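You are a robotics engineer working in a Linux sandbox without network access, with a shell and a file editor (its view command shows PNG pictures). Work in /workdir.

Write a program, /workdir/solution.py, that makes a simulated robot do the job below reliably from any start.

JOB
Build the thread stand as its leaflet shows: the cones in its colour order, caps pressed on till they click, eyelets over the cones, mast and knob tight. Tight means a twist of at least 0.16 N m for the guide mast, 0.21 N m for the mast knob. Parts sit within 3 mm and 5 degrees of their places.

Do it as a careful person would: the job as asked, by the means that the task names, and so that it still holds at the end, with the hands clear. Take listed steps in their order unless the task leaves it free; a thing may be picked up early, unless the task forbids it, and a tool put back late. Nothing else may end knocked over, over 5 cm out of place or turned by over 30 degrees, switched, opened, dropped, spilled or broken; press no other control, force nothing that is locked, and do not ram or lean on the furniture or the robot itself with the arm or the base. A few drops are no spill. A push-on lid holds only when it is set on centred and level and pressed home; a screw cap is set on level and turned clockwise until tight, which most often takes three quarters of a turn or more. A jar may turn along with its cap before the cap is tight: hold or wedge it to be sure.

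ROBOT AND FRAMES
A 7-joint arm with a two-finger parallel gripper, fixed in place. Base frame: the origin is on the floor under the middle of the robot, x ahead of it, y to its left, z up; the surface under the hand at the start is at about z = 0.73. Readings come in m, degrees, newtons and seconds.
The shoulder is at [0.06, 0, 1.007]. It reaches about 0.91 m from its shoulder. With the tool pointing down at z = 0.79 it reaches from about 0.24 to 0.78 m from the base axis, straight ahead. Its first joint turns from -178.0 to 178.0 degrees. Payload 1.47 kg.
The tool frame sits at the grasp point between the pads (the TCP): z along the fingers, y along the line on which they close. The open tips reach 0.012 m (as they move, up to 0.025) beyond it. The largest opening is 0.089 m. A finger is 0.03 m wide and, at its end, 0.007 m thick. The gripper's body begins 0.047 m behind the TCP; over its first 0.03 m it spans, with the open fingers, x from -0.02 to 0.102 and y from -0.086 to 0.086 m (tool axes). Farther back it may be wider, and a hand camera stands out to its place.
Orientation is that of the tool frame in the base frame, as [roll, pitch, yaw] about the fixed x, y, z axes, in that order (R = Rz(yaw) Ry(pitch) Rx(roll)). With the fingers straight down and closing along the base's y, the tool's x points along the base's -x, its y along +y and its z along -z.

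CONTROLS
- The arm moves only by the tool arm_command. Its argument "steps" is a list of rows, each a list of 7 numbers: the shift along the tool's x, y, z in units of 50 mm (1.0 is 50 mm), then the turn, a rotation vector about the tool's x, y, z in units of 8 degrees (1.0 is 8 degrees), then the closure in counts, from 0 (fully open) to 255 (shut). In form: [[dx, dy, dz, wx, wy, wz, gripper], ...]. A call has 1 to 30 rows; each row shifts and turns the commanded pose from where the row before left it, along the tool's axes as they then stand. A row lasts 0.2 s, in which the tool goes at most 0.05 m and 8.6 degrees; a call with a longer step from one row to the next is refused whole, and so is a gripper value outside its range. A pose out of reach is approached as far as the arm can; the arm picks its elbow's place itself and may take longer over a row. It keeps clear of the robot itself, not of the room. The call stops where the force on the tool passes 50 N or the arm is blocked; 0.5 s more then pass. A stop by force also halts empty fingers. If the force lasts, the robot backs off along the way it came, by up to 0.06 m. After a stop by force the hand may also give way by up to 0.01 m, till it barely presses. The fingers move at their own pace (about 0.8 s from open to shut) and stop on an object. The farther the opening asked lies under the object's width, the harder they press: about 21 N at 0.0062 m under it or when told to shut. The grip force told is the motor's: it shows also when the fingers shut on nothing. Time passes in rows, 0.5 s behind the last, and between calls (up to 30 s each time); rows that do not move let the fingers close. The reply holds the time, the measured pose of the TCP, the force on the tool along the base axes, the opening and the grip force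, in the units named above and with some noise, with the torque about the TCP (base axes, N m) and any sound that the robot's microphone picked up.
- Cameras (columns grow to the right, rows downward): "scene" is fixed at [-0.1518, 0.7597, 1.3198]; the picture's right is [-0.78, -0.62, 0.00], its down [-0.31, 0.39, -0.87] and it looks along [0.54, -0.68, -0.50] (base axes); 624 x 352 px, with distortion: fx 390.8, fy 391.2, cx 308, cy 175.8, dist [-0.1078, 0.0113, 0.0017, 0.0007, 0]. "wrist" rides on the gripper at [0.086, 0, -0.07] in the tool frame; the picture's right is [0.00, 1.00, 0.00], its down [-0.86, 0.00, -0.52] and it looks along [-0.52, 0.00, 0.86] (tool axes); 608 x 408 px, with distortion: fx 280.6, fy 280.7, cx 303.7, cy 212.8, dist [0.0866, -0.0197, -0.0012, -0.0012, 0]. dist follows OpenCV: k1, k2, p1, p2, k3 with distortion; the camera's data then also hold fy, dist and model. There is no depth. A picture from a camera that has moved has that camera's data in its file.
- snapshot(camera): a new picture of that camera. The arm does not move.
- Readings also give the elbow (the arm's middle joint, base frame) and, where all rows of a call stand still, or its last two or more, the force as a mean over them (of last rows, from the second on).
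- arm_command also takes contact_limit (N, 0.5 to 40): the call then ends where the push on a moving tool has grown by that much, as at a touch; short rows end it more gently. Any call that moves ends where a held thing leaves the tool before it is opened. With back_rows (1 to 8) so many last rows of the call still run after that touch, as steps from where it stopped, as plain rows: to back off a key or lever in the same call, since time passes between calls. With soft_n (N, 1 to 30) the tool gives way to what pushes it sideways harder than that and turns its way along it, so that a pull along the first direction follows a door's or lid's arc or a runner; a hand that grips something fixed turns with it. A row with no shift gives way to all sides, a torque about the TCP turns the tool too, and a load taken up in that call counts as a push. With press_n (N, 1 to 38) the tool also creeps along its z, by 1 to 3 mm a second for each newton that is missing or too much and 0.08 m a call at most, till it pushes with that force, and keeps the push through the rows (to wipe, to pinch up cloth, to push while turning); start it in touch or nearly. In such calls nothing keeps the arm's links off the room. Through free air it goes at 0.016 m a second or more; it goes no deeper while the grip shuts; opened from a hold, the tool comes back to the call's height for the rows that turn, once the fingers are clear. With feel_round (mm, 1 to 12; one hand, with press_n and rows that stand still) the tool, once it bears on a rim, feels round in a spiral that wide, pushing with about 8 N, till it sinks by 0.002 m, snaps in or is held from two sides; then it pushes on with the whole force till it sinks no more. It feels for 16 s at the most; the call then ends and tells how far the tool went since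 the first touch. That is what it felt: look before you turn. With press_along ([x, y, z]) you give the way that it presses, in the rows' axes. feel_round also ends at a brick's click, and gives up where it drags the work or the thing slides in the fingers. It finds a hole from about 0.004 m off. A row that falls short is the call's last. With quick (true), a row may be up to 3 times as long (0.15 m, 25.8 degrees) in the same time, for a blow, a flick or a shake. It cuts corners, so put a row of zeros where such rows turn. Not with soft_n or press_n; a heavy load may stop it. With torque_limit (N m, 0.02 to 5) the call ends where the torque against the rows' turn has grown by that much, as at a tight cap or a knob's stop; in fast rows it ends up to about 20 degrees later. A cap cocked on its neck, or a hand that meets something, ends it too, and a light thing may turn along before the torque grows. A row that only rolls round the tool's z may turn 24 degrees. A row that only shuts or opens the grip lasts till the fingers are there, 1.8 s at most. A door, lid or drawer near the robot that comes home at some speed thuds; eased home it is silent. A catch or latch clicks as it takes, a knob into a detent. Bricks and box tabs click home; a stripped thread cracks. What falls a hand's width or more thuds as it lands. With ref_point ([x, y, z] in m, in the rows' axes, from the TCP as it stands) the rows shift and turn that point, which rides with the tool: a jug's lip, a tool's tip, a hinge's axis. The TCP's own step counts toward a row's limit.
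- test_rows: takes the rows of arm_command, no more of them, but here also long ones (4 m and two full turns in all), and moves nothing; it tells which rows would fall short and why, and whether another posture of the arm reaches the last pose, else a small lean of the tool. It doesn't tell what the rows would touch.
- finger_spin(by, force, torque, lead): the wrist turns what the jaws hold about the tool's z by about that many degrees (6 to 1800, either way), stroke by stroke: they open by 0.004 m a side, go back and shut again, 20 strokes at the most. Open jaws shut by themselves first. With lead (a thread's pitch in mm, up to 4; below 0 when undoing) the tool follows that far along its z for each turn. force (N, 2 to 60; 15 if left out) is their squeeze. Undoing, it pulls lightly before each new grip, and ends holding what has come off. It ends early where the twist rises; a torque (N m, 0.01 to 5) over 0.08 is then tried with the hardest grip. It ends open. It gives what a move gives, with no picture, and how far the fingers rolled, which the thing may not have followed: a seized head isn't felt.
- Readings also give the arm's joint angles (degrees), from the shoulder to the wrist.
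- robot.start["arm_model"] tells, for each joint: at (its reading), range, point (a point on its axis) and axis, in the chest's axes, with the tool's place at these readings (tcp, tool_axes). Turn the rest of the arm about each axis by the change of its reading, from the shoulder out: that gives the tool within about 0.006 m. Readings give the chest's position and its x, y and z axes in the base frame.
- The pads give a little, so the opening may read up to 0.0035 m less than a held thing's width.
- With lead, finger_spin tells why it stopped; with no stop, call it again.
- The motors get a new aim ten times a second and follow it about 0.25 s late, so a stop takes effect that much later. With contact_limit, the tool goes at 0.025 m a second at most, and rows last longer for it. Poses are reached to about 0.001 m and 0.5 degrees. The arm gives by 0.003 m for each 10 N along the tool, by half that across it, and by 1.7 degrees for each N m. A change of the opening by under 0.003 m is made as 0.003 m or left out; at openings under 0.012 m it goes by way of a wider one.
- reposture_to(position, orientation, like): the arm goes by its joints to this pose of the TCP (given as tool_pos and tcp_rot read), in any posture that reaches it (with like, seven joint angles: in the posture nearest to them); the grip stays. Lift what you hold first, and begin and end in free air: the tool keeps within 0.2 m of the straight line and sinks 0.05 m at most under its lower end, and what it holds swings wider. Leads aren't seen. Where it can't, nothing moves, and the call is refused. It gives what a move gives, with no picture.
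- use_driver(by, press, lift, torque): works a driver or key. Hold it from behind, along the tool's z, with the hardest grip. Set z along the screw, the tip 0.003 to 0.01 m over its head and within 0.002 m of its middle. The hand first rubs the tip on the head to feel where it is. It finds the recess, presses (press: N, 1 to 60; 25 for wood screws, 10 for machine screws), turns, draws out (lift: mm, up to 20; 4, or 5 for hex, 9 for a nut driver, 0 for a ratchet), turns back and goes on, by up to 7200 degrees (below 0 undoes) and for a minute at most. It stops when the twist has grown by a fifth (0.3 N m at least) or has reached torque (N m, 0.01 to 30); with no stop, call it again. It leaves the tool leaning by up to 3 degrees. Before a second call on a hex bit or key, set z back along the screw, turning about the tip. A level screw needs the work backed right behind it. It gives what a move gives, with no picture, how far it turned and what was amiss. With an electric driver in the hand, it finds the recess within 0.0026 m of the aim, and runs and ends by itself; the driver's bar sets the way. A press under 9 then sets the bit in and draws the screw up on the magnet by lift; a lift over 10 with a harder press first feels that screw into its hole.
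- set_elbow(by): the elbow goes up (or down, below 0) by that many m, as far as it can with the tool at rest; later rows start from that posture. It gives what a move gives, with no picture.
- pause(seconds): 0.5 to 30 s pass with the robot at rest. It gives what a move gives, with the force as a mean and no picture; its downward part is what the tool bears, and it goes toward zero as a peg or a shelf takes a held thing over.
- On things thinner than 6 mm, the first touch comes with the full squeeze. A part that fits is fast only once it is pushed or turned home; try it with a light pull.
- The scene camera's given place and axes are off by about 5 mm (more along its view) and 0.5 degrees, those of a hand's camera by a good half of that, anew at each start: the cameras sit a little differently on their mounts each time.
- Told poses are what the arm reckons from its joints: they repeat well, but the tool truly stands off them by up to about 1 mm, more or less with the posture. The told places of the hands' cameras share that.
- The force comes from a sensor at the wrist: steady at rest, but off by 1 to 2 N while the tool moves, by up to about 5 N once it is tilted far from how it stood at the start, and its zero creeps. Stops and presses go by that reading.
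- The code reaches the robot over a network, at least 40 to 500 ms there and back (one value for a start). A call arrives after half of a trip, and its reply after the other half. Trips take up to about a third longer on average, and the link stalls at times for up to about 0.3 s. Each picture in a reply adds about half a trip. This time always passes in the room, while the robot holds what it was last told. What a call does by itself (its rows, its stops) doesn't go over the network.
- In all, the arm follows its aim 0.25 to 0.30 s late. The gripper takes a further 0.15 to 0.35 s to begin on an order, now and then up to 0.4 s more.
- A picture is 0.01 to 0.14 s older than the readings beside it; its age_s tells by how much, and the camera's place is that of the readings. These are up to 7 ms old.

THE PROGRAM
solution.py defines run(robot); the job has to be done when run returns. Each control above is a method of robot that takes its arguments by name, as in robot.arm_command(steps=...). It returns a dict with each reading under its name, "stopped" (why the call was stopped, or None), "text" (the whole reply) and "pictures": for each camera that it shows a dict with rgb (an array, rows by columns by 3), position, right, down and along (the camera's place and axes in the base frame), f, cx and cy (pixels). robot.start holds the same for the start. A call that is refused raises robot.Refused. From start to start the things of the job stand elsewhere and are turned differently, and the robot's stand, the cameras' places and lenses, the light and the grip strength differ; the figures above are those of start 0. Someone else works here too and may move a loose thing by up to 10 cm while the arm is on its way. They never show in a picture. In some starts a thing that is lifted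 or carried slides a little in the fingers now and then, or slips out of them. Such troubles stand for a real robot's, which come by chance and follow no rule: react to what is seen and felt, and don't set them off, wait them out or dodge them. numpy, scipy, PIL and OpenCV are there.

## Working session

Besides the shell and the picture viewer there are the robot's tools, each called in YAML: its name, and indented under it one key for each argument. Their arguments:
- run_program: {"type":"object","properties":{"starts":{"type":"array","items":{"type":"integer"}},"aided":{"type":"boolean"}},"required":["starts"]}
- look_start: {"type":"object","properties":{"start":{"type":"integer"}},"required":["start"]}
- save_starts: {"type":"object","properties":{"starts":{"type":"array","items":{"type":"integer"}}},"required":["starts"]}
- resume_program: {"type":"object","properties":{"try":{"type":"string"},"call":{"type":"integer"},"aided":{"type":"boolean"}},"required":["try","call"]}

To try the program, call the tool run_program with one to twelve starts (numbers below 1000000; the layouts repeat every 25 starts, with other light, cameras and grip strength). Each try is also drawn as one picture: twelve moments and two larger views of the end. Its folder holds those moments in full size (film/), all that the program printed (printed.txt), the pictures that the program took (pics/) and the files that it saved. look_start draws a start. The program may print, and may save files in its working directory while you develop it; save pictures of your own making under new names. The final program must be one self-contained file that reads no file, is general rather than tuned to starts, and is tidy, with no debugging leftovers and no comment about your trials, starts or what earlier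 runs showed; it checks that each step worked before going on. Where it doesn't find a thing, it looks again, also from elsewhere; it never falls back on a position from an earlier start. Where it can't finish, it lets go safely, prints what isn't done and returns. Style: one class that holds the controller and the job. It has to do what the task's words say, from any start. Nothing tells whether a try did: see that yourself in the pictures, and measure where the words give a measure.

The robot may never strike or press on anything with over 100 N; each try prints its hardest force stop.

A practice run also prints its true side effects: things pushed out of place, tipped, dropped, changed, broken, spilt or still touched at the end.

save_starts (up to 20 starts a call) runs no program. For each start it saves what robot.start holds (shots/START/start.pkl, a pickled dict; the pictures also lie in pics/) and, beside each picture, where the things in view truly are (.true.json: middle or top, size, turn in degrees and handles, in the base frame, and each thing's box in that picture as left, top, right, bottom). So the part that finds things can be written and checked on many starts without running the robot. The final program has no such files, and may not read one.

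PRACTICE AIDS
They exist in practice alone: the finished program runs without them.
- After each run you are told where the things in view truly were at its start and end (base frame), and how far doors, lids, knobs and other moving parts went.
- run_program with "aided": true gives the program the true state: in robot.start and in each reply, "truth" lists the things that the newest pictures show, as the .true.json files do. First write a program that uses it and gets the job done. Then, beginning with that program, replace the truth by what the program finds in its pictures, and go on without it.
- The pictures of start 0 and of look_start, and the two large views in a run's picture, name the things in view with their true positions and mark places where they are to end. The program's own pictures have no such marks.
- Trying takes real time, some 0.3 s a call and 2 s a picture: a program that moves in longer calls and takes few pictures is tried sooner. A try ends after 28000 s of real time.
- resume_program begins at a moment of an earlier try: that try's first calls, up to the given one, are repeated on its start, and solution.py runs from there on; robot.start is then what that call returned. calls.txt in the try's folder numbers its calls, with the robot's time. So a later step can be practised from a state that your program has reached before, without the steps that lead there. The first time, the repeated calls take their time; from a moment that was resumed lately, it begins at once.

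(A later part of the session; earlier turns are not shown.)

View /workdir/v/a.png

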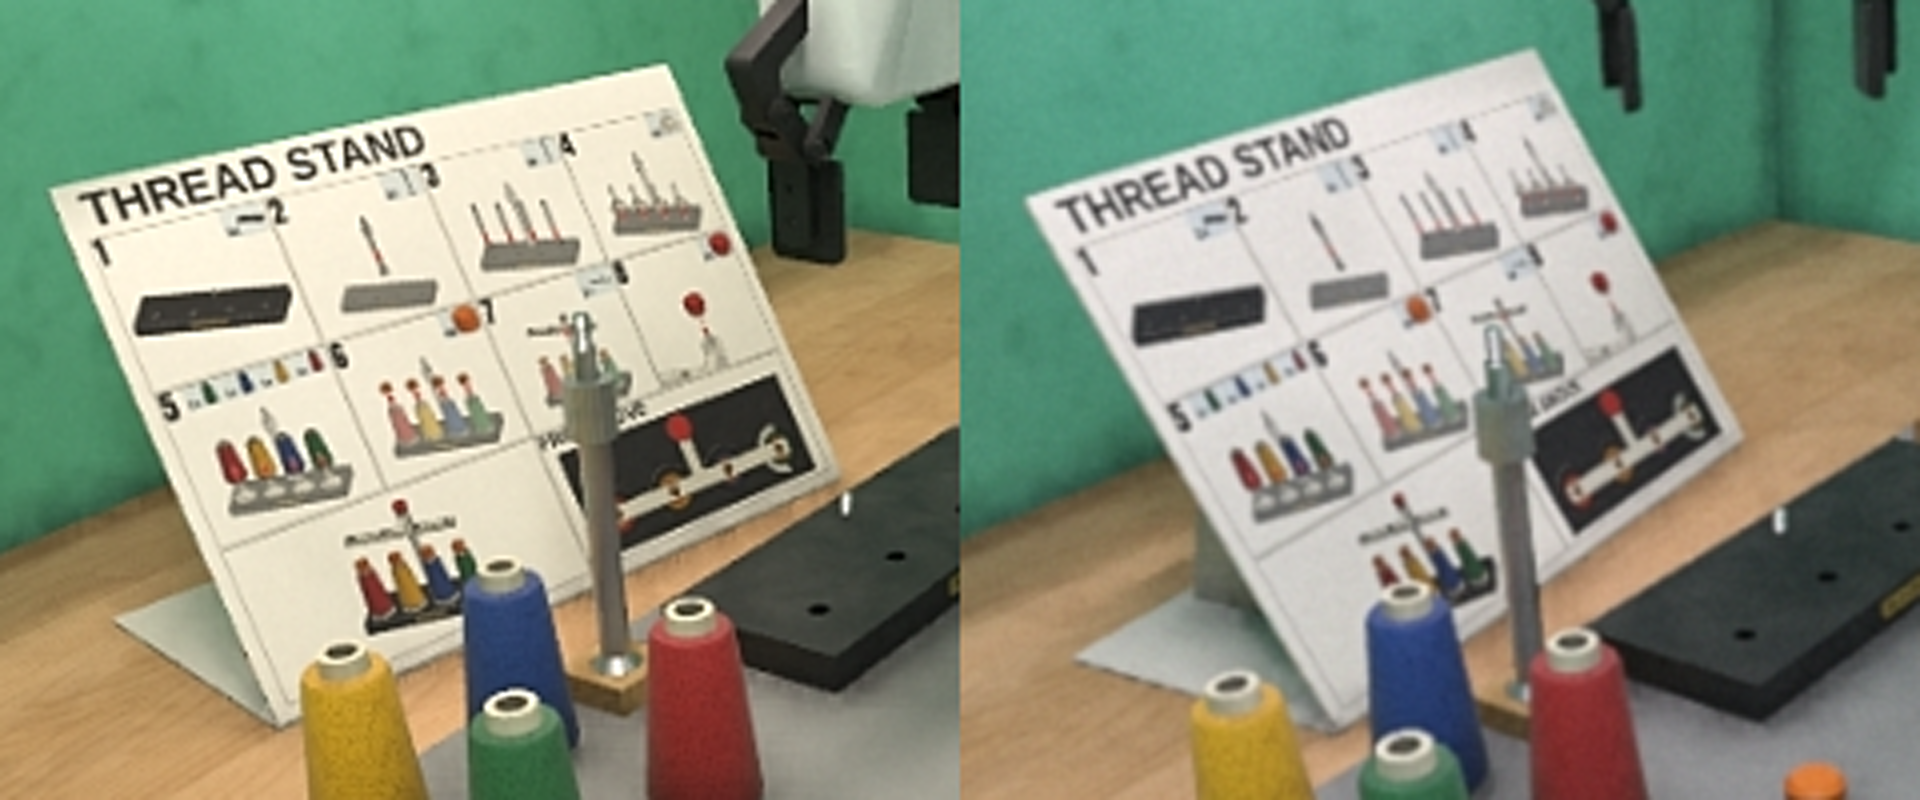

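run_program:
  starts: [0]
  aided: true

```text
start 0: the program ran to its end; ended at 21 s after 15 calls; force stops 0; side effects: none; picture: runs/004_start0/film.png
truly, at the start (base frame, m): spool pin middle [0.565, -0.151, 0.81], turned -90.0 degrees; cone seat middle [0.47, -0.175, 0.751], turned -90.0 degrees; red thread cone middle [0.478, 0.33, 0.791], turned 125.0 degrees; spool pin middle [0.565, -0.197, 0.81], turned -90.0 degrees; cone seat middle [0.416, -0.272, 0.751], turned 50.0 degrees; yellow thread cone middle [0.383, 0.305, 0.791], turned -105.0 degrees; spool pin middle [0.565, -0.243, 0.81], turned -90.0 degrees; cone seat middle [0.304, -0.206, 0.751], turned -39.0 degrees; blue thread cone middle [0.56, 0.325, 0.791], turned -90.0 degrees; spool pin middle [0.565, -0.289, 0.81], turned -90.0 degrees; cone seat middle [0.643, -0.353, 0.742], turned 85.0 degrees; green thread cone middle [0.298, 0.288, 0.791], turned 5.0 degrees; thread guide middle [0.358, 0.05, 0.761], turned -90.0 degrees; spool cap middle [0.342, 0.481, 0.744], turned 133.0 degrees; spool cap middle [0.403, 0.414, 0.748], turned 8.0 degrees; spool cap middle [0.305, 0.412, 0.748], turned -52.0 degrees
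truly, at the end (base frame, m): spool pin middle [0.565, -0.151, 0.81], turned -90.0 degrees; cone seat middle [0.47, -0.175, 0.751], turned -90.0 degrees; red thread cone middle [0.478, 0.33, 0.791], turned 125.0 degrees; spool pin middle [0.565, -0.197, 0.81], turned -90.0 degrees; cone seat middle [0.416, -0.272, 0.751], turned 50.0 degrees; yellow thread cone middle [0.383, 0.305, 0.791], turned -105.0 degrees; spool pin middle [0.565, -0.243, 0.81], turned -90.0 degrees; cone seat middle [0.304, -0.206, 0.751], turned -39.0 degrees; blue thread cone middle [0.56, 0.325, 0.791], turned -90.0 degrees; spool pin middle [0.565, -0.289, 0.81], turned -90.0 degrees; cone seat middle [0.643, -0.353, 0.742], turned 85.0 degrees; green thread cone middle [0.298, 0.288, 0.791], turned 5.0 degrees; thread guide middle [0.358, 0.05, 0.761], turned -90.0 degrees; spool cap middle [0.342, 0.481, 0.744], turned 133.0 degrees; spool cap middle [0.403, 0.414, 0.748], turned 8.0 degrees; spool cap middle [0.305, 0.412, 0.748], turned -52.0 degrees
st axes: [[1.0, 0.0, 0.0], [0.0, 1.0, 0.0], [0.0, 0.0, 1.0]] ['stopped', 'text', 't', 'tool_pos', 'tcp_rot', 'contact_force', 'torque', 'opening', 'grip_force', 'joint angles', 'elbow', "joints allow a turn about the tool's z of", 'chest position', 'chest axes', 'truth', 'pictures'] []
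taken dict_keys(['stopped', 'text', 'taken', 'truth', 'pictures'])
[0.68 0.13 0.98] t: 15.0
tool_pos: [0.681, 0.1285, 0.9788]
tcp_rot: [-179.6, 24.8, -179.8]
contact_force: [-0.5, -0.3, -0.3]
torque: [0.04, -0.08, 0.02]
opening: 0.0
grip_force: 16.7
joint angles: [-30.1, 22.5, 49.1, 102.7, -34.9, 42.1, -144.7]
elbow: [0.204, -0.038, 1.265]
joints allow a turn about the tool's z of: [340.0, -40.0]
chest position: [-0.0001, -0.0001, 1.0071]
chest axes: [[1.0, 0.0001, 0.0], [-0.0001, 1.0, 0.0], [0.0, 0.0, 1.0]] ['stopped', 'text', 't', 'tool_pos', 'tcp_rot', 'contact_force', 'torque', 'opening', 'grip_force', 'joint angles', 'elbow', "joints allow a turn about the tool's z of", 'chest position', 'chest axes', 'truth', 'pictures'] []
taken dict_keys(['stopped', 'text', 'taken', 'truth', 'pictures'])
[0.68 0.   0.98] t: 17.2
tool_pos: [0.6793, 0.0005, 0.9803]
tcp_rot: [-179.9, 25.3, 180.0]
contact_force: [0.0, -0.4, 0.4]
torque: [0.05, 0.03, 0.02]
opening: 0.0
grip_force: 17.3
joint angles: [-47.6, 18.7, 52.0, 108.4, -25.1, 36.3, -163.1]
elbow: [0.1749, -0.0642, 1.2741]
joints allow a turn about the tool's z of: [360.0, -30.0]
chest position: [-0.0001, -0.0002, 1.0071]
chest axes: [[1.0, -0.0001, 0.0], [0.0001, 1.0, 0.0], [0.0, 0.0, 1.0]] ['stopped', 'text', 't', 'tool_pos', 'tcp_rot', 'contact_force', 'torque', 'opening', 'grip_force', 'joint angles', 'elbow', "joints allow a turn about the tool's z of", 'chest position', 'chest axes', 'truth', 'pictures'] []
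taken dict_keys(['stopped', 'text', 'taken', 'truth', 'pictures'])
[0.42, 0.05, 1.08] t: 20.5
tool_pos: [0.4202, 0.0493, 1.0808]
tcp_rot: [-179.9, 0.2, 179.9]
contact_force: [0.0, 0.1, 0.2]
torque: [-0.02, 0.01, 0.0]
opening: 0.0
grip_force: 17.1
joint angles: [-117.6, 32.2, 139.5, 119.4, -20.4, 86.3, -152.0]
elbow: [0.034, -0.124, 1.2759]
joints allow a turn about the tool's z of: [340.0, -70.0]
chest position: [-0.0001, -0.0001, 1.0071]
chest axes: [[1.0, 0.0, 0.0], [0.0, 1.0, 0.0], [0.0, 0.0, 1.0]] ['stopped', 'text', 't', 'tool_pos', 'tcp_rot', 'contact_force', 'torque', 'opening', 'grip_force', 'joint angles', 'elbow', "joints allow a turn about the tool's z of", 'chest position', 'chest axes', 'truth', 'pictures'] []
```

```bash
cd /workdir && ls -R runs/004_start0 && head -c 5000 runs/004_start0/printed.txt; cat runs/004_start0/calls.txt | cut -c1-200
```

```text
runs/004_start0:
calls.txt
film
film.png
pics
printed.txt
solution.py

runs/004_start0/film:
00_0s.png
01_0s.png
02_6s.png
03_6s.png
04_6s.png
05_11s.png
06_11s.png
07_17s.png
08_17s.png
09_17s.png
10_21s.png
11_21s.png

runs/004_start0/pics:
000_scene.json
000_scene.png
000_wrist.json
000_wrist.png
002_wrist.json
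002_wrist.png
005_wrist.json
005_wrist.png
007_wrist.json
007_wrist.png
010_wrist.json
010_wrist.png
012_wrist.json
012_wrist.png
014_wrist.json
014_wrist.png
017_wrist.json
017_wrist.png
/workdir/runs/004_start0 True ['Refused', 'start']
[{'name': 'spool pin', 'centre': [0.565, -0.151, 0.81], 'size': [0.012, 0.012, 0.142], 'yaw': -90.0, 'tilt': 0, 'foot_top_z': [0.739, 0.881]}, {'name': 'cone seat', 'centre': [0.47, -0.175, 0.751], 'size': [0.056, 0.056, 0.024], 'yaw': -90.0, 'tilt': 0, 'foot_top_z': [0.739, 0.763]}, {'name': 'red thread cone', 'centre': [0.478, 0.33, 0.791], 'size': [0.054, 0.054, 0.104], 'yaw': 125.0, 'tilt': 0, 'foot_top_z': [0.739, 0.843]}, {'name': 'spool pin', 'centre': [0.565, -0.197, 0.81], 'size': [0.012, 0.012, 0.142], 'yaw': -90.0, 'tilt': 0, 'foot_top_z': [0.739, 0.881]}, {'name': 'cone seat', 'centre': [0.416, -0.272, 0.751], 'size': [0.056, 0.056, 0.024], 'yaw': 50.0, 'tilt': 0, 'foot_top_z': [0.739, 0.763]}, {'name': 'yellow thread cone', 'centre': [0.383, 0.305, 0.791], 'size': [0.054, 0.054, 0.104], 'yaw': -105.0, 'tilt': 0, 'foot_top_z': [0.739, 0.843]}, {'name': 'spool pin', 'centre': [0.565, -0.243, 0.81], 'size': [0.012, 0.012, 0.142], 'yaw': -90.0, 'tilt': 0, 'foot_top_z': [0.739, 0.881]}, {'name': 'cone seat', 'centre': [0.304, -0.206, 0.751], 'size': [0.056, 0.056, 0.024], 'yaw': -39.0, 'tilt': 0, 'foot_top_z': [0.739, 0.763]}, {'name': 'blue thread cone', 'centre': [0.56, 0.325, 0.791], 'size': [0.054, 0.054, 0.104], 'yaw': -90.0, 'tilt': 0, 'foot_top_z': [0.739, 0.843]}, {'name': 'spool pin', 'centre': [0.565, -0.289, 0.81], 'size': [0.012, 0.012, 0.142], 'yaw': -90.0, 'tilt': 0, 'foot_top_z': [0.739, 0.881]}, {'name': 'cone seat', 'centre': [0.643, -0.353, 0.742], 'size': [0.056, 0.056, 0.024], 'yaw': 85.0, 'tilt': 0, 'foot_top_z':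 [0.73, 0.754]}, {'name': 'green thread cone', 'centre': [0.298, 0.288, 0.791], 'size': [0.054, 0.054, 0.104], 'yaw': 5.0, 'tilt': 0, 'foot_top_z': [0.739, 0.843]}, {'name': 'thread guide', 'centre': [0.358, 0.05, 0.761], 'size': [0.256, 0.083, 0.02], 'yaw': -90.0, 'tilt': 0, 'foot_top_z': [0.751, 0.771]}, {'name': 'spool cap', 'centre': [0.342, 0.481, 0.744], 'size': [0.028, 0.028, 0.018], 'yaw': 133.0, 'tilt': 25, 'foot_top_z': [0.727, 0.761]}, {'name': 'spool cap', 'centre': [0.403, 0.414, 0.748], 'size': [0.028, 0.028, 0.018], 'yaw': 8.0, 'tilt': 0, 'foot_top_z': [0.739, 0.757]}, {'name': 'spool cap', 'centre': [0.305, 0.412, 0.748], 'size': [0.028, 0.028, 0.018], 'yaw': -52.0, 'tilt': 0, 'foot_top_z': [0.739, 0.757]}]
[0.42, 0.05, 1.08] t: 2.5
tool_pos: [0.4199, 0.0503, 1.0795]
tcp_rot: [-180.0, 0.0, -179.9]
contact_force: [0.1, 0.2, 0.3]
torque: [-0.03, 0.02, 0.0]
opening: 0.0889
grip_force: 0.1
joint angles: [30.1, -23.7, -17.6, 120.4, -7.0, 82.3, -165.2]
elbow: [0.0061, -0.0501, 1.2951]
joints allow a turn about the tool's z of: [360.0, -10.0]
chest position: [-0.0001, -0.0001, 1.0071]
chest axes: [[1.0, -0.0001, 0.0], [0.0001, 1.0, 0.0], [0.0, 0.0, 1.0]] ['stopped', 'text', 't', 'tool_pos', 'tcp_rot', 'contact_force', 'torque', 'opening', 'grip_force', 'joint angles', 'elbow', "joints allow a turn about the tool's z of", 'chest position', 'chest axes', 'truth', 'pictures'] []
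taken dict_keys(['stopped', 'text', 'taken', 'truth', 'pictures'])
[{'name': 'spool pin', 'centre': [0.565, -0.151, 0.81], 'size': [0.012, 0.012, 0.142], 'yaw': -90.0, 'tilt': 0, 'foot_top_z': [0.739, 0.881]}, {'name': 'cone seat', 'centre': [0.47, -0.175, 0.751], 'size': [0.056, 0.056, 0.024], 'yaw': -90.0, 'tilt': 0, 'foot_top_z': [0.739, 0.763]}, {'name': 'red thread cone', 'centre': [0.478, 0.33, 0.791], 'size': [0.054, 0.054, 0.104], 'yaw': 125.0, 'tilt': 0, 'foot_top_z': [0.739, 0.843]}, {'name': 'spool pin', 'centre': [0.565, -0.197, 0.81], 'size': [0.012, 0.012, 0.142], 'yaw': -90.0, 'tilt': 0, 'foot_top_z': [0.739, 0.881]}, {'name': 'cone seat', 'centre': [0.416, -0.272, 0.751], 'size': [0.056, 0.056, 0.024], 'yaw': 50.0, 'tilt': 0, 'foot_top_z': [0.739, 0.763]}, {'name': 'yellow thread cone', 'centre': [0.383, 0.305, 0.791], 'size': [0.054, 0.054, 0.104], 'yaw': -105.0, 'tilt': 0, 'foot_top_z': [0.739, 0.843]}, {'name': 'spool pin', 'centre': [0.565, -0.243, 0.81], 'size': [0.012, 0.012, 0.142], 'yaw': -90.0, 'tilt': 0, 'foot_top_z': [0.739, 0.881]}, {'name': 'cone seat', 'centre': [0.304, -0.206, 0.751], 'size': [0.056, 0.056, 0.024], 'yaw': -39.0, 'tilt': 0, 'foot_top_z': [0.739, 0.763]}, {'name': 'blue thread cone', 'centre': [0.56, 0.325, 0.791], 'size': [0.054, 0.054, 0.104], 'yaw': -90.0, 'tilt': 0, 'foot_top_z': [0.739, 0.843]}, {'name': 'spool pin', 'centre': [0.565, -0.289, 0.81], 'size': [0.012, 0.012, 0.142], 'yaw': -90.0, 'tilt': 0, 'foot_top_z': [0.739, 0.881]}, {'name': 'cone seat', 'centre': [0.643, -0.353, 0.742], 'size': [0.056, 0.056, 0.024], 'yaw': 85.0, 'tilt': 0, 'foot_top_z': [0.73, 0.754]}, {'name': 'green thread cone', 'centre': [0.298, 0.288, 0.791], 'size': [0.054, 0.054, 0.104], 'yaw': 5.0, 'tilt': 0, 'foot_top_z': [0.739, 0.843]}, {'name':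 'thread guide', 'centre': [0.358, 0.05, 0.761], 'size': [0.256, 0.083, 0.02], 'yaw': -90.0, 'tilt': 0, 'foot_top_z': [0.751, 0.771]}, {'name': 'spool cap', 'centre': 1 2.5 s arm_command
2 2.8 s snapshot
3 5.5 s arm_command
4 5.8 s snapshot
5 8.8 s arm_command
6 9.1 s snapshot
7 10.9 s arm_command
8 11.2 s snapshot
9 12.9 s arm_command
10 13.2 s snapshot
11 15.0 s arm_command
12 15.3 s snapshot
13 17.2 s arm_command
14 17.5 s snapshot
15 20.5 s arm_command
```

View /workdir/runs/004_start0/film.png

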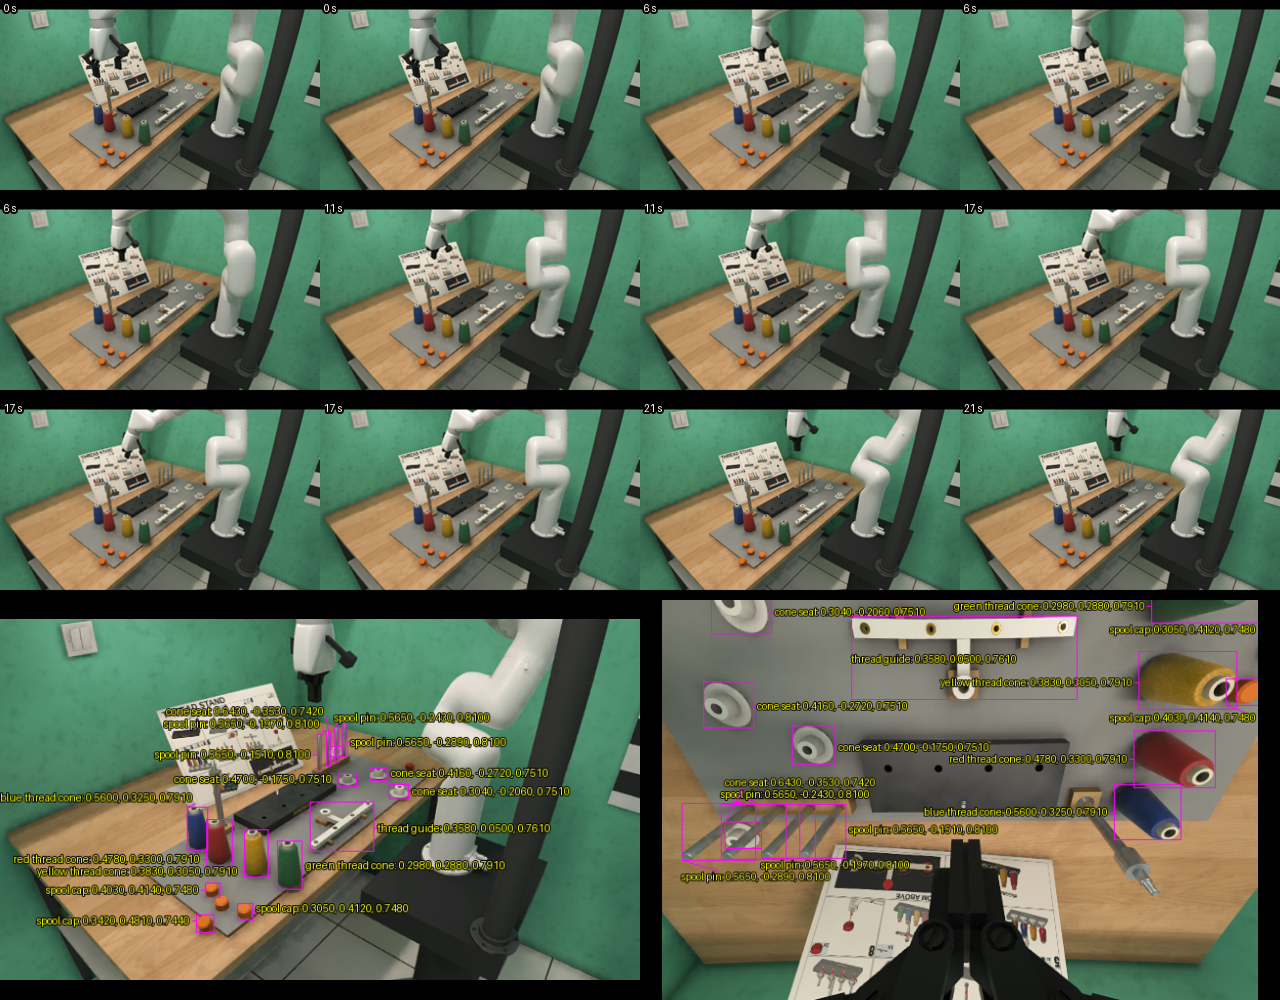

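```bash
cd /workdir && python3 -c "
import cv2, numpy as np
ims=[cv2.imread(f'runs/004_start0/pics/{i:03d}_wrist.png')[::-1,::-1] for i in (5,7,10,12,14,17)]
cv2.imwrite('v/a.png',cv2.resize(np.vstack([np.hstack(ims[i*2:i*2+2]) for i in range(3)]),None,fx=1.5,fy=1.5,interpolation=cv2.INTER_CUBIC))
"
```

```text
(no output)
```

View /workdir/v/a.png

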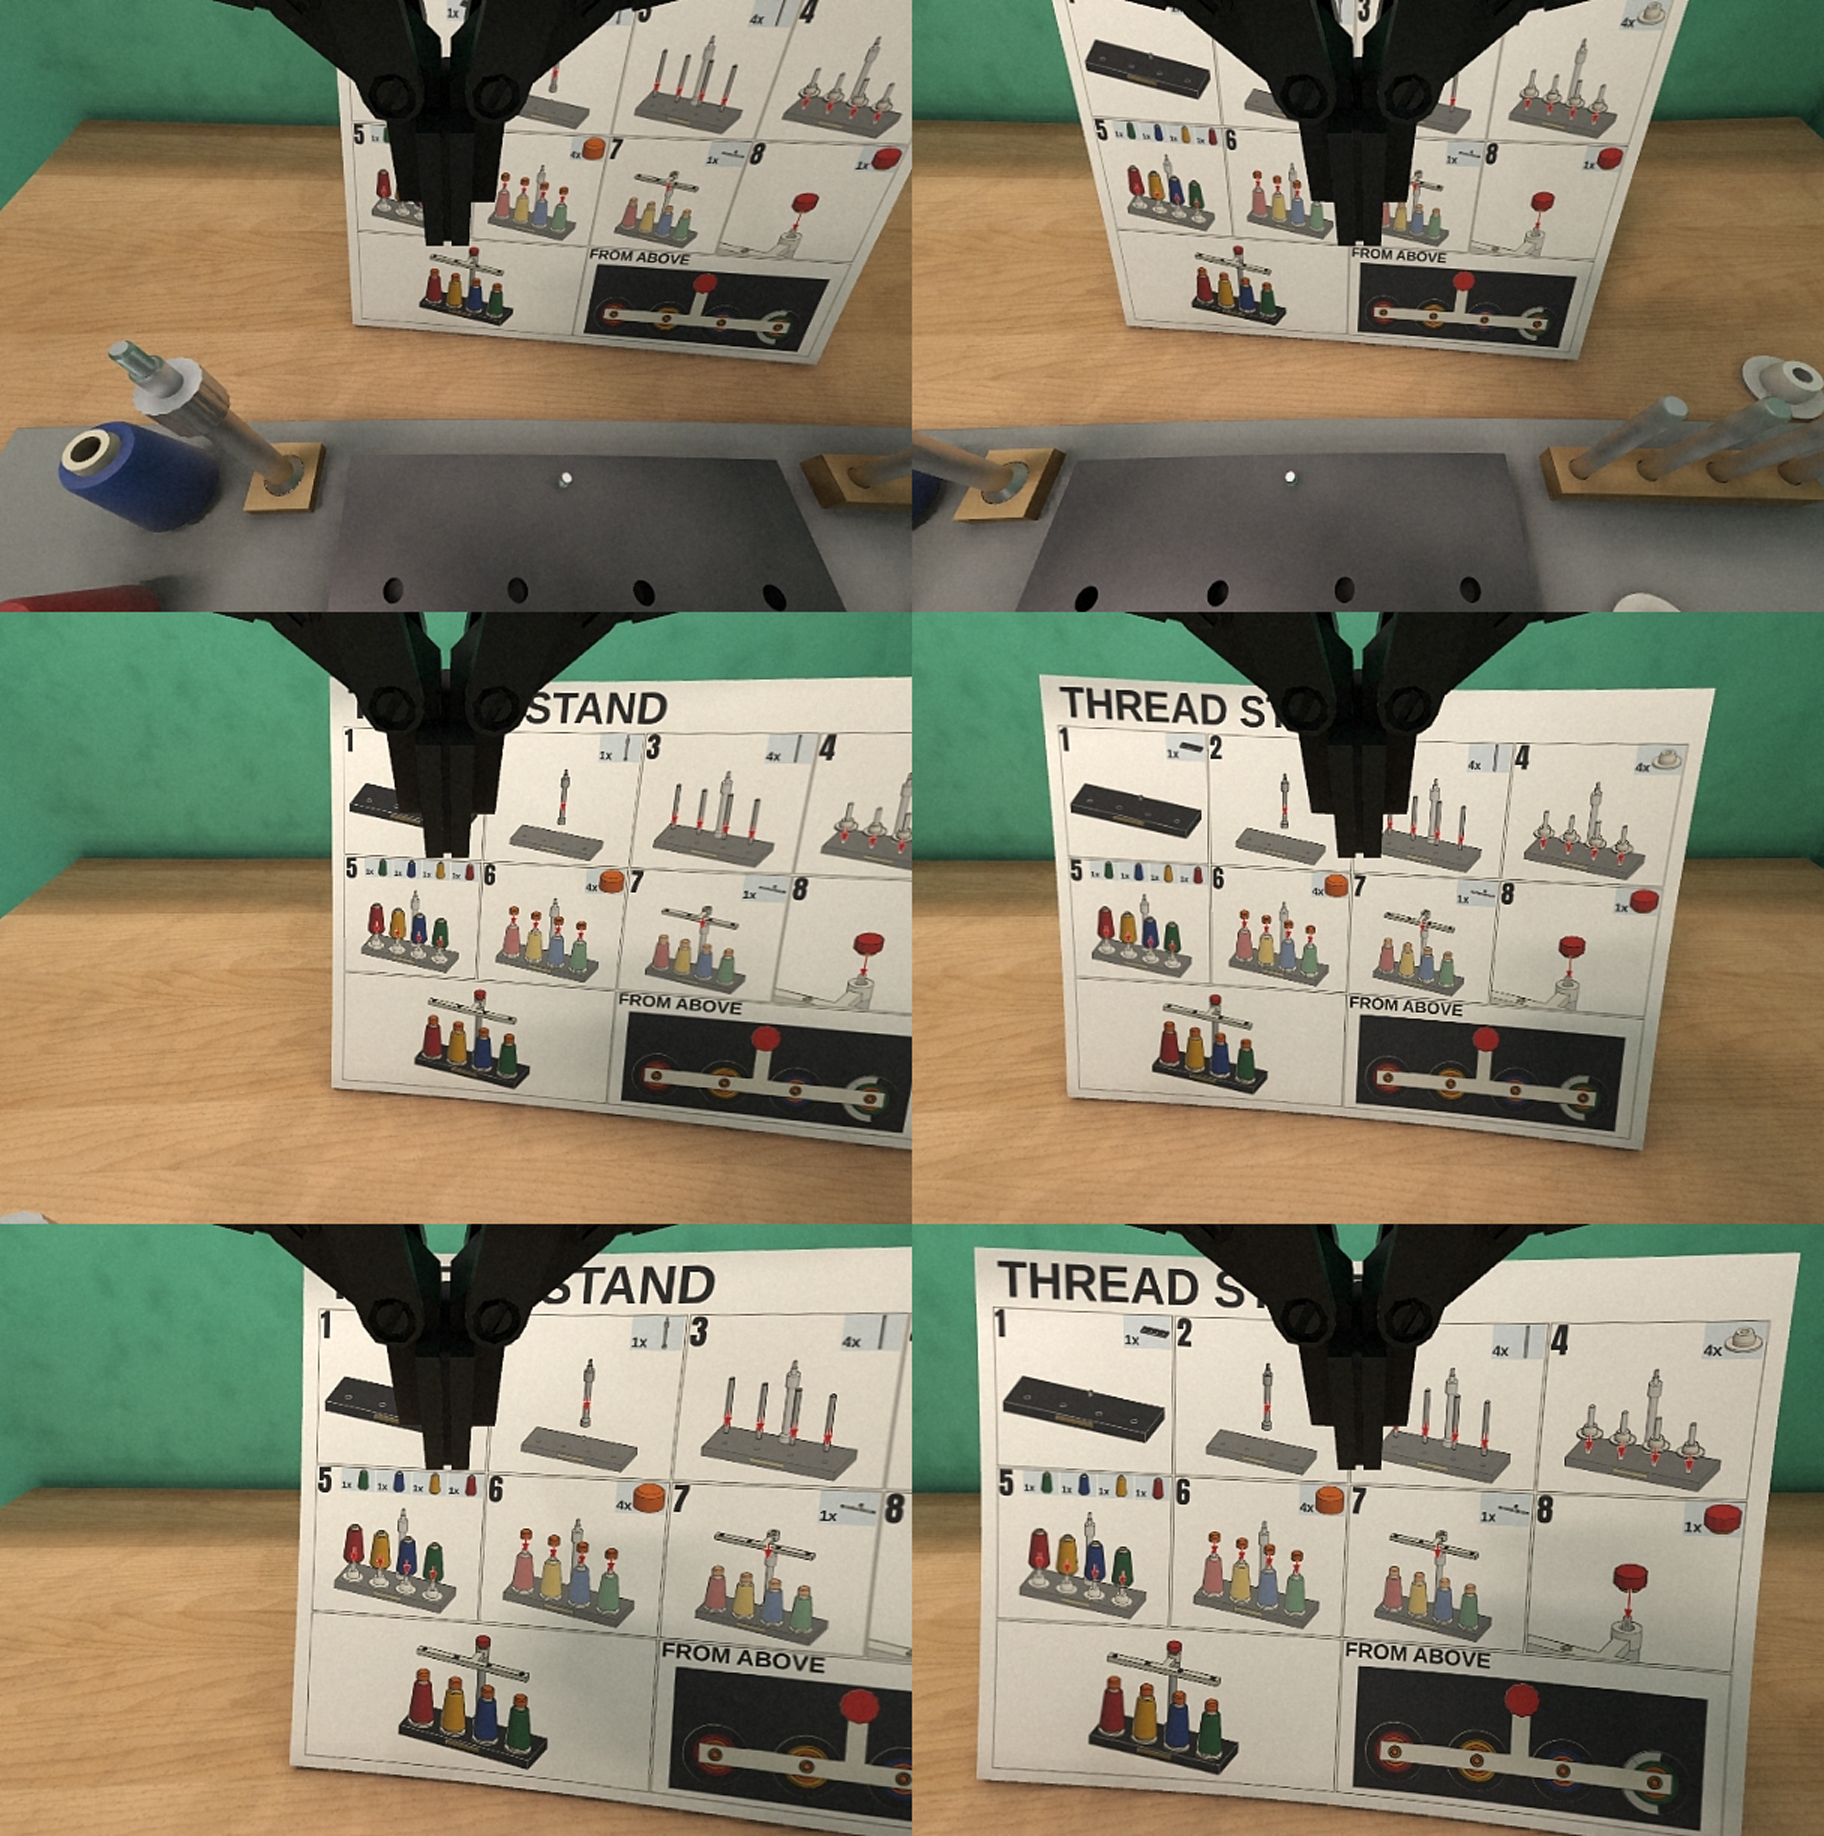

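```bash
cd /workdir && python3 -c "
import json,pickle,numpy as np
import matplotlib
" ; python3 -c "
import json,pickle,numpy as np
for i in range(25):
    t=json.load(open(f'shots/{i}/pics/000_scene.true.json'))['things']
    g=[x for x in t if x['name']=='thread guide'][0]
    a=np.radians(g['yaw']+90); R=np.array([[np.cos(a),np.sin(a)],[-np.sin(a),np.cos(a)]])
    o=np.array(g['centre'][:2])
    def L(x):
        p=R@(np.array(x['centre'][:2])-o)*1000
        return '(%d,%d%s)'%(p[0],p[1],(' z%d t%d'%(x['centre'][2]*1000,x['tilt']) if x['tilt'] or x['foot_top_z'][0]<0.738 else ''))
    print(i,int(g['yaw']+90),np.round(R@o*1000),'pin',L(t[0]),'S',*[L(x) for x in t if 'seat' in x['name']],'K',*[x['name'][0]+L(x) for x in t if 'thread cone' in x['name']],'C',*[L(x) for x in t if 'cap' in x['name']])
"
```

```text
0 0 [358.  50.] pin (206,-201) S (111,-224) (57,-322) (-53,-256) (285,-402 z742 t0) K r(120,280) y(25,255) b(202,275) g(-60,238) C (-15,431 z744 t25) (45,364) (-52,362)
1 45 [407. 100.] pin (207,-201) S (143,-255) (287,-412 z742 t0) (-2,-220) (-55,-382) K r(108,269) y(251,376) b(202,274) g(91,349) C (16,387) (-43,258) (-65,379)
2 0 [407. 150.] pin (208,-200) S (155,-437 z747 t12) (144,-282) (30,-272) (-23,-363) K r(70,286) y(203,370) b(203,275) g(108,365) C (-3,396) (-54,321) (-1,318)
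3 45 [408. -50.] pin (206,-200) S (-16,-415) (156,-306) (-41,-220) (-2,-336) K r(107,270) y(202,370) b(201,275) g(106,365) C (39,195) (-18,305) (33,354)
4 45 [407.   0.] pin (207,-200) S (45,-272) (159,-356) (232,-427 z749 t16) (-26,-403) K r(121,277) y(202,369) b(202,275) g(-58,224) C (95,205) (46,271) (-75,362 z745 t31)
5 45 [457. -50.] pin (207,-200) S (118,-280) (277,-389 z747 t10) (180,-443 z747 t11) (17,-297) K r(110,226) y(202,370) b(202,275) g(107,364) C (-62,200) (-66,294) (9,301)
6 0 [408. 100.] pin (207,-201) S (149,-218) (153,-319) (195,-438 z748 t12) (-37,-389) K r(97,265) y(202,370) b(202,275) g(107,365) C (-76,240 z744 t28) (-2,259) (-39,315)
7 0 [407. 100.] pin (208,-201) S (36,-316) (249,-426 z749 t16) (-49,-299) (-39,-410) K r(120,294) y(239,378) b(203,275) g(-21,225) C (180,395) (-30,369) (-16,301)
8 0 [407. 100.] pin (208,-201) S (279,-318 z747 t10) (249,-430 z749 t15) (105,-280) (-39,-264) K r(-64,340) y(203,370) b(203,275) g(116,338) C (102,438 z744 t90) (0,221) (55,353)
9 0 [457. 100.] pin (208,-201) S (149,-222) (281,-419 z742 t0) (140,-385) (26,-216) K r(53,234) y(203,370) b(203,275) g(107,365) C (-56,172) (-14,302) (47,312)
10 45 [457. -50.] pin (207,-200) S (113,-224) (191,-412) (-17,-252) (-42,-363) K r(76,229) y(202,370) b(202,275) g(107,364) C (-30,215) (50,378) (-2,318)
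11 45 [458.   0.] pin (206,-200) S (50,-238) (-59,-369) (99,-342) (16,-315) K r(106,269) y(201,369) b(201,275) g(64,359) C (65,201) (38,263) (-86,301 z744 t90)
12 45 [457. -50.] pin (207,-200) S (-34,-376) (70,-336) (16,-224) (271,-325 z747 t12) K r(87,287) y(202,370) b(202,275) g(54,368) C (-48,431 z744 t25) (-2,259) (136,376)
13 0 [407. 100.] pin (208,-201) S (13,-321) (133,-254) (32,-214) (110,-446 z746 t10) K r(56,266) y(203,370) b(203,275) g(124,351) C (-76,112 z744 t26) (-21,233) (-1,317)
14 0 [358.  50.] pin (206,-201) S (275,-244 z747 t11) (195,-445 z747 t10) (-19,-212) (33,-447 z747 t10) K r(67,252) y(202,370) b(202,275) g(10,362) C (-77,-65 z744 t26) (-39,246) (-53,302)
15 45 [457.  50.] pin (207,-201) S (235,-406) (117,-449 z742 t0) (74,-210) (5,-340) K r(125,287) y(202,369) b(18,263) g(107,364) C (15,173) (-65,367) (-50,304)
16 45 [457. -50.] pin (207,-200) S (190,-445 z747 t10) (77,-386) (97,-230) (-12,-414) K r(107,270) y(12,366) b(202,275) g(107,364) C (65,432 z744 t23) (43,226) (-32,246)
17 -45 [407. 150.] pin (207,-200) S (233,-414) (143,-350) (3,-219) (-38,-322) K r(84,246) y(202,369) b(202,275) g(76,352) C (-78,185 z744 t24) (2,378) (0,224)
18 45 [457. -50.] pin (207,-200) S (146,-299) (190,-441 z747 t11) (284,-350 z742 t0) (-33,-409) K r(112,222) y(202,370) b(202,275) g(-61,321) C (77,465 z739 t180) (-49,233) (41,272)
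19 45 [457.  50.] pin (207,-201) S (136,-290) (-37,-214) (130,-409) (259,-409 z749 t16) K r(61,286) y(202,369) b(202,274) g(78,372) C (-76,100 z744 t28) (-26,256) (-19,317)
20 45 [457.  50.] pin (207,-201) S (139,-239) (263,-308 z749 t15) (193,-410) (-56,-388) K r(107,270) y(202,369) b(202,275) g(107,364) C (79,193) (48,251) (-34,310)
21 0 [358.   0.] pin (206,-201) S (282,-335 z742 t0) (143,-308) (158,-445 z747 t10) (51,-373) K r(107,270) y(202,370) b(202,275) g(107,365) C (79,209) (29,262) (-30,328)
22 0 [408. 100.] pin (207,-201) S (145,-219) (219,-443 z747 t10) (-24,-331) (31,-424 z750 t19) K r(107,270) y(202,370) b(202,275) g(109,374) C (-74,399 z745 t33) (35,253) (-48,297)
23 45 [407.   0.] pin (207,-200) S (119,-275) (275,-433 z747 t10) (-55,-248) (-23,-416) K r(118,224) y(204,378) b(202,275) g(107,364) C (-10,163) (21,323) (-38,326)
24 0 [357. 100.] pin (207,-201) S (145,-266) (12,-440 z747 t11) (193,-410) (31,-242) K r(82,252) y(203,370) b(203,275) g(118,337) C (-50,404) (32,365) (-49,270)Traceback (most recent call last):
  File "<string>", line 3, in <module>
    import matplotlib
ModuleNotFoundError: No module named 'matplotlib'
```

```bash
cd /workdir && python3 -c "
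import cv2, numpy as np
ims=[cv2.imread(f'shots/{i}/pics/000_scene.png') for i in range(12,27)]
cv2.imwrite('v/sc.png',np.vstack([np.hstack(ims[i*3:i*3+3]) for i in range(5)]))
"; pip list 2>/dev/null | head -40
```

```text
(no output)
```

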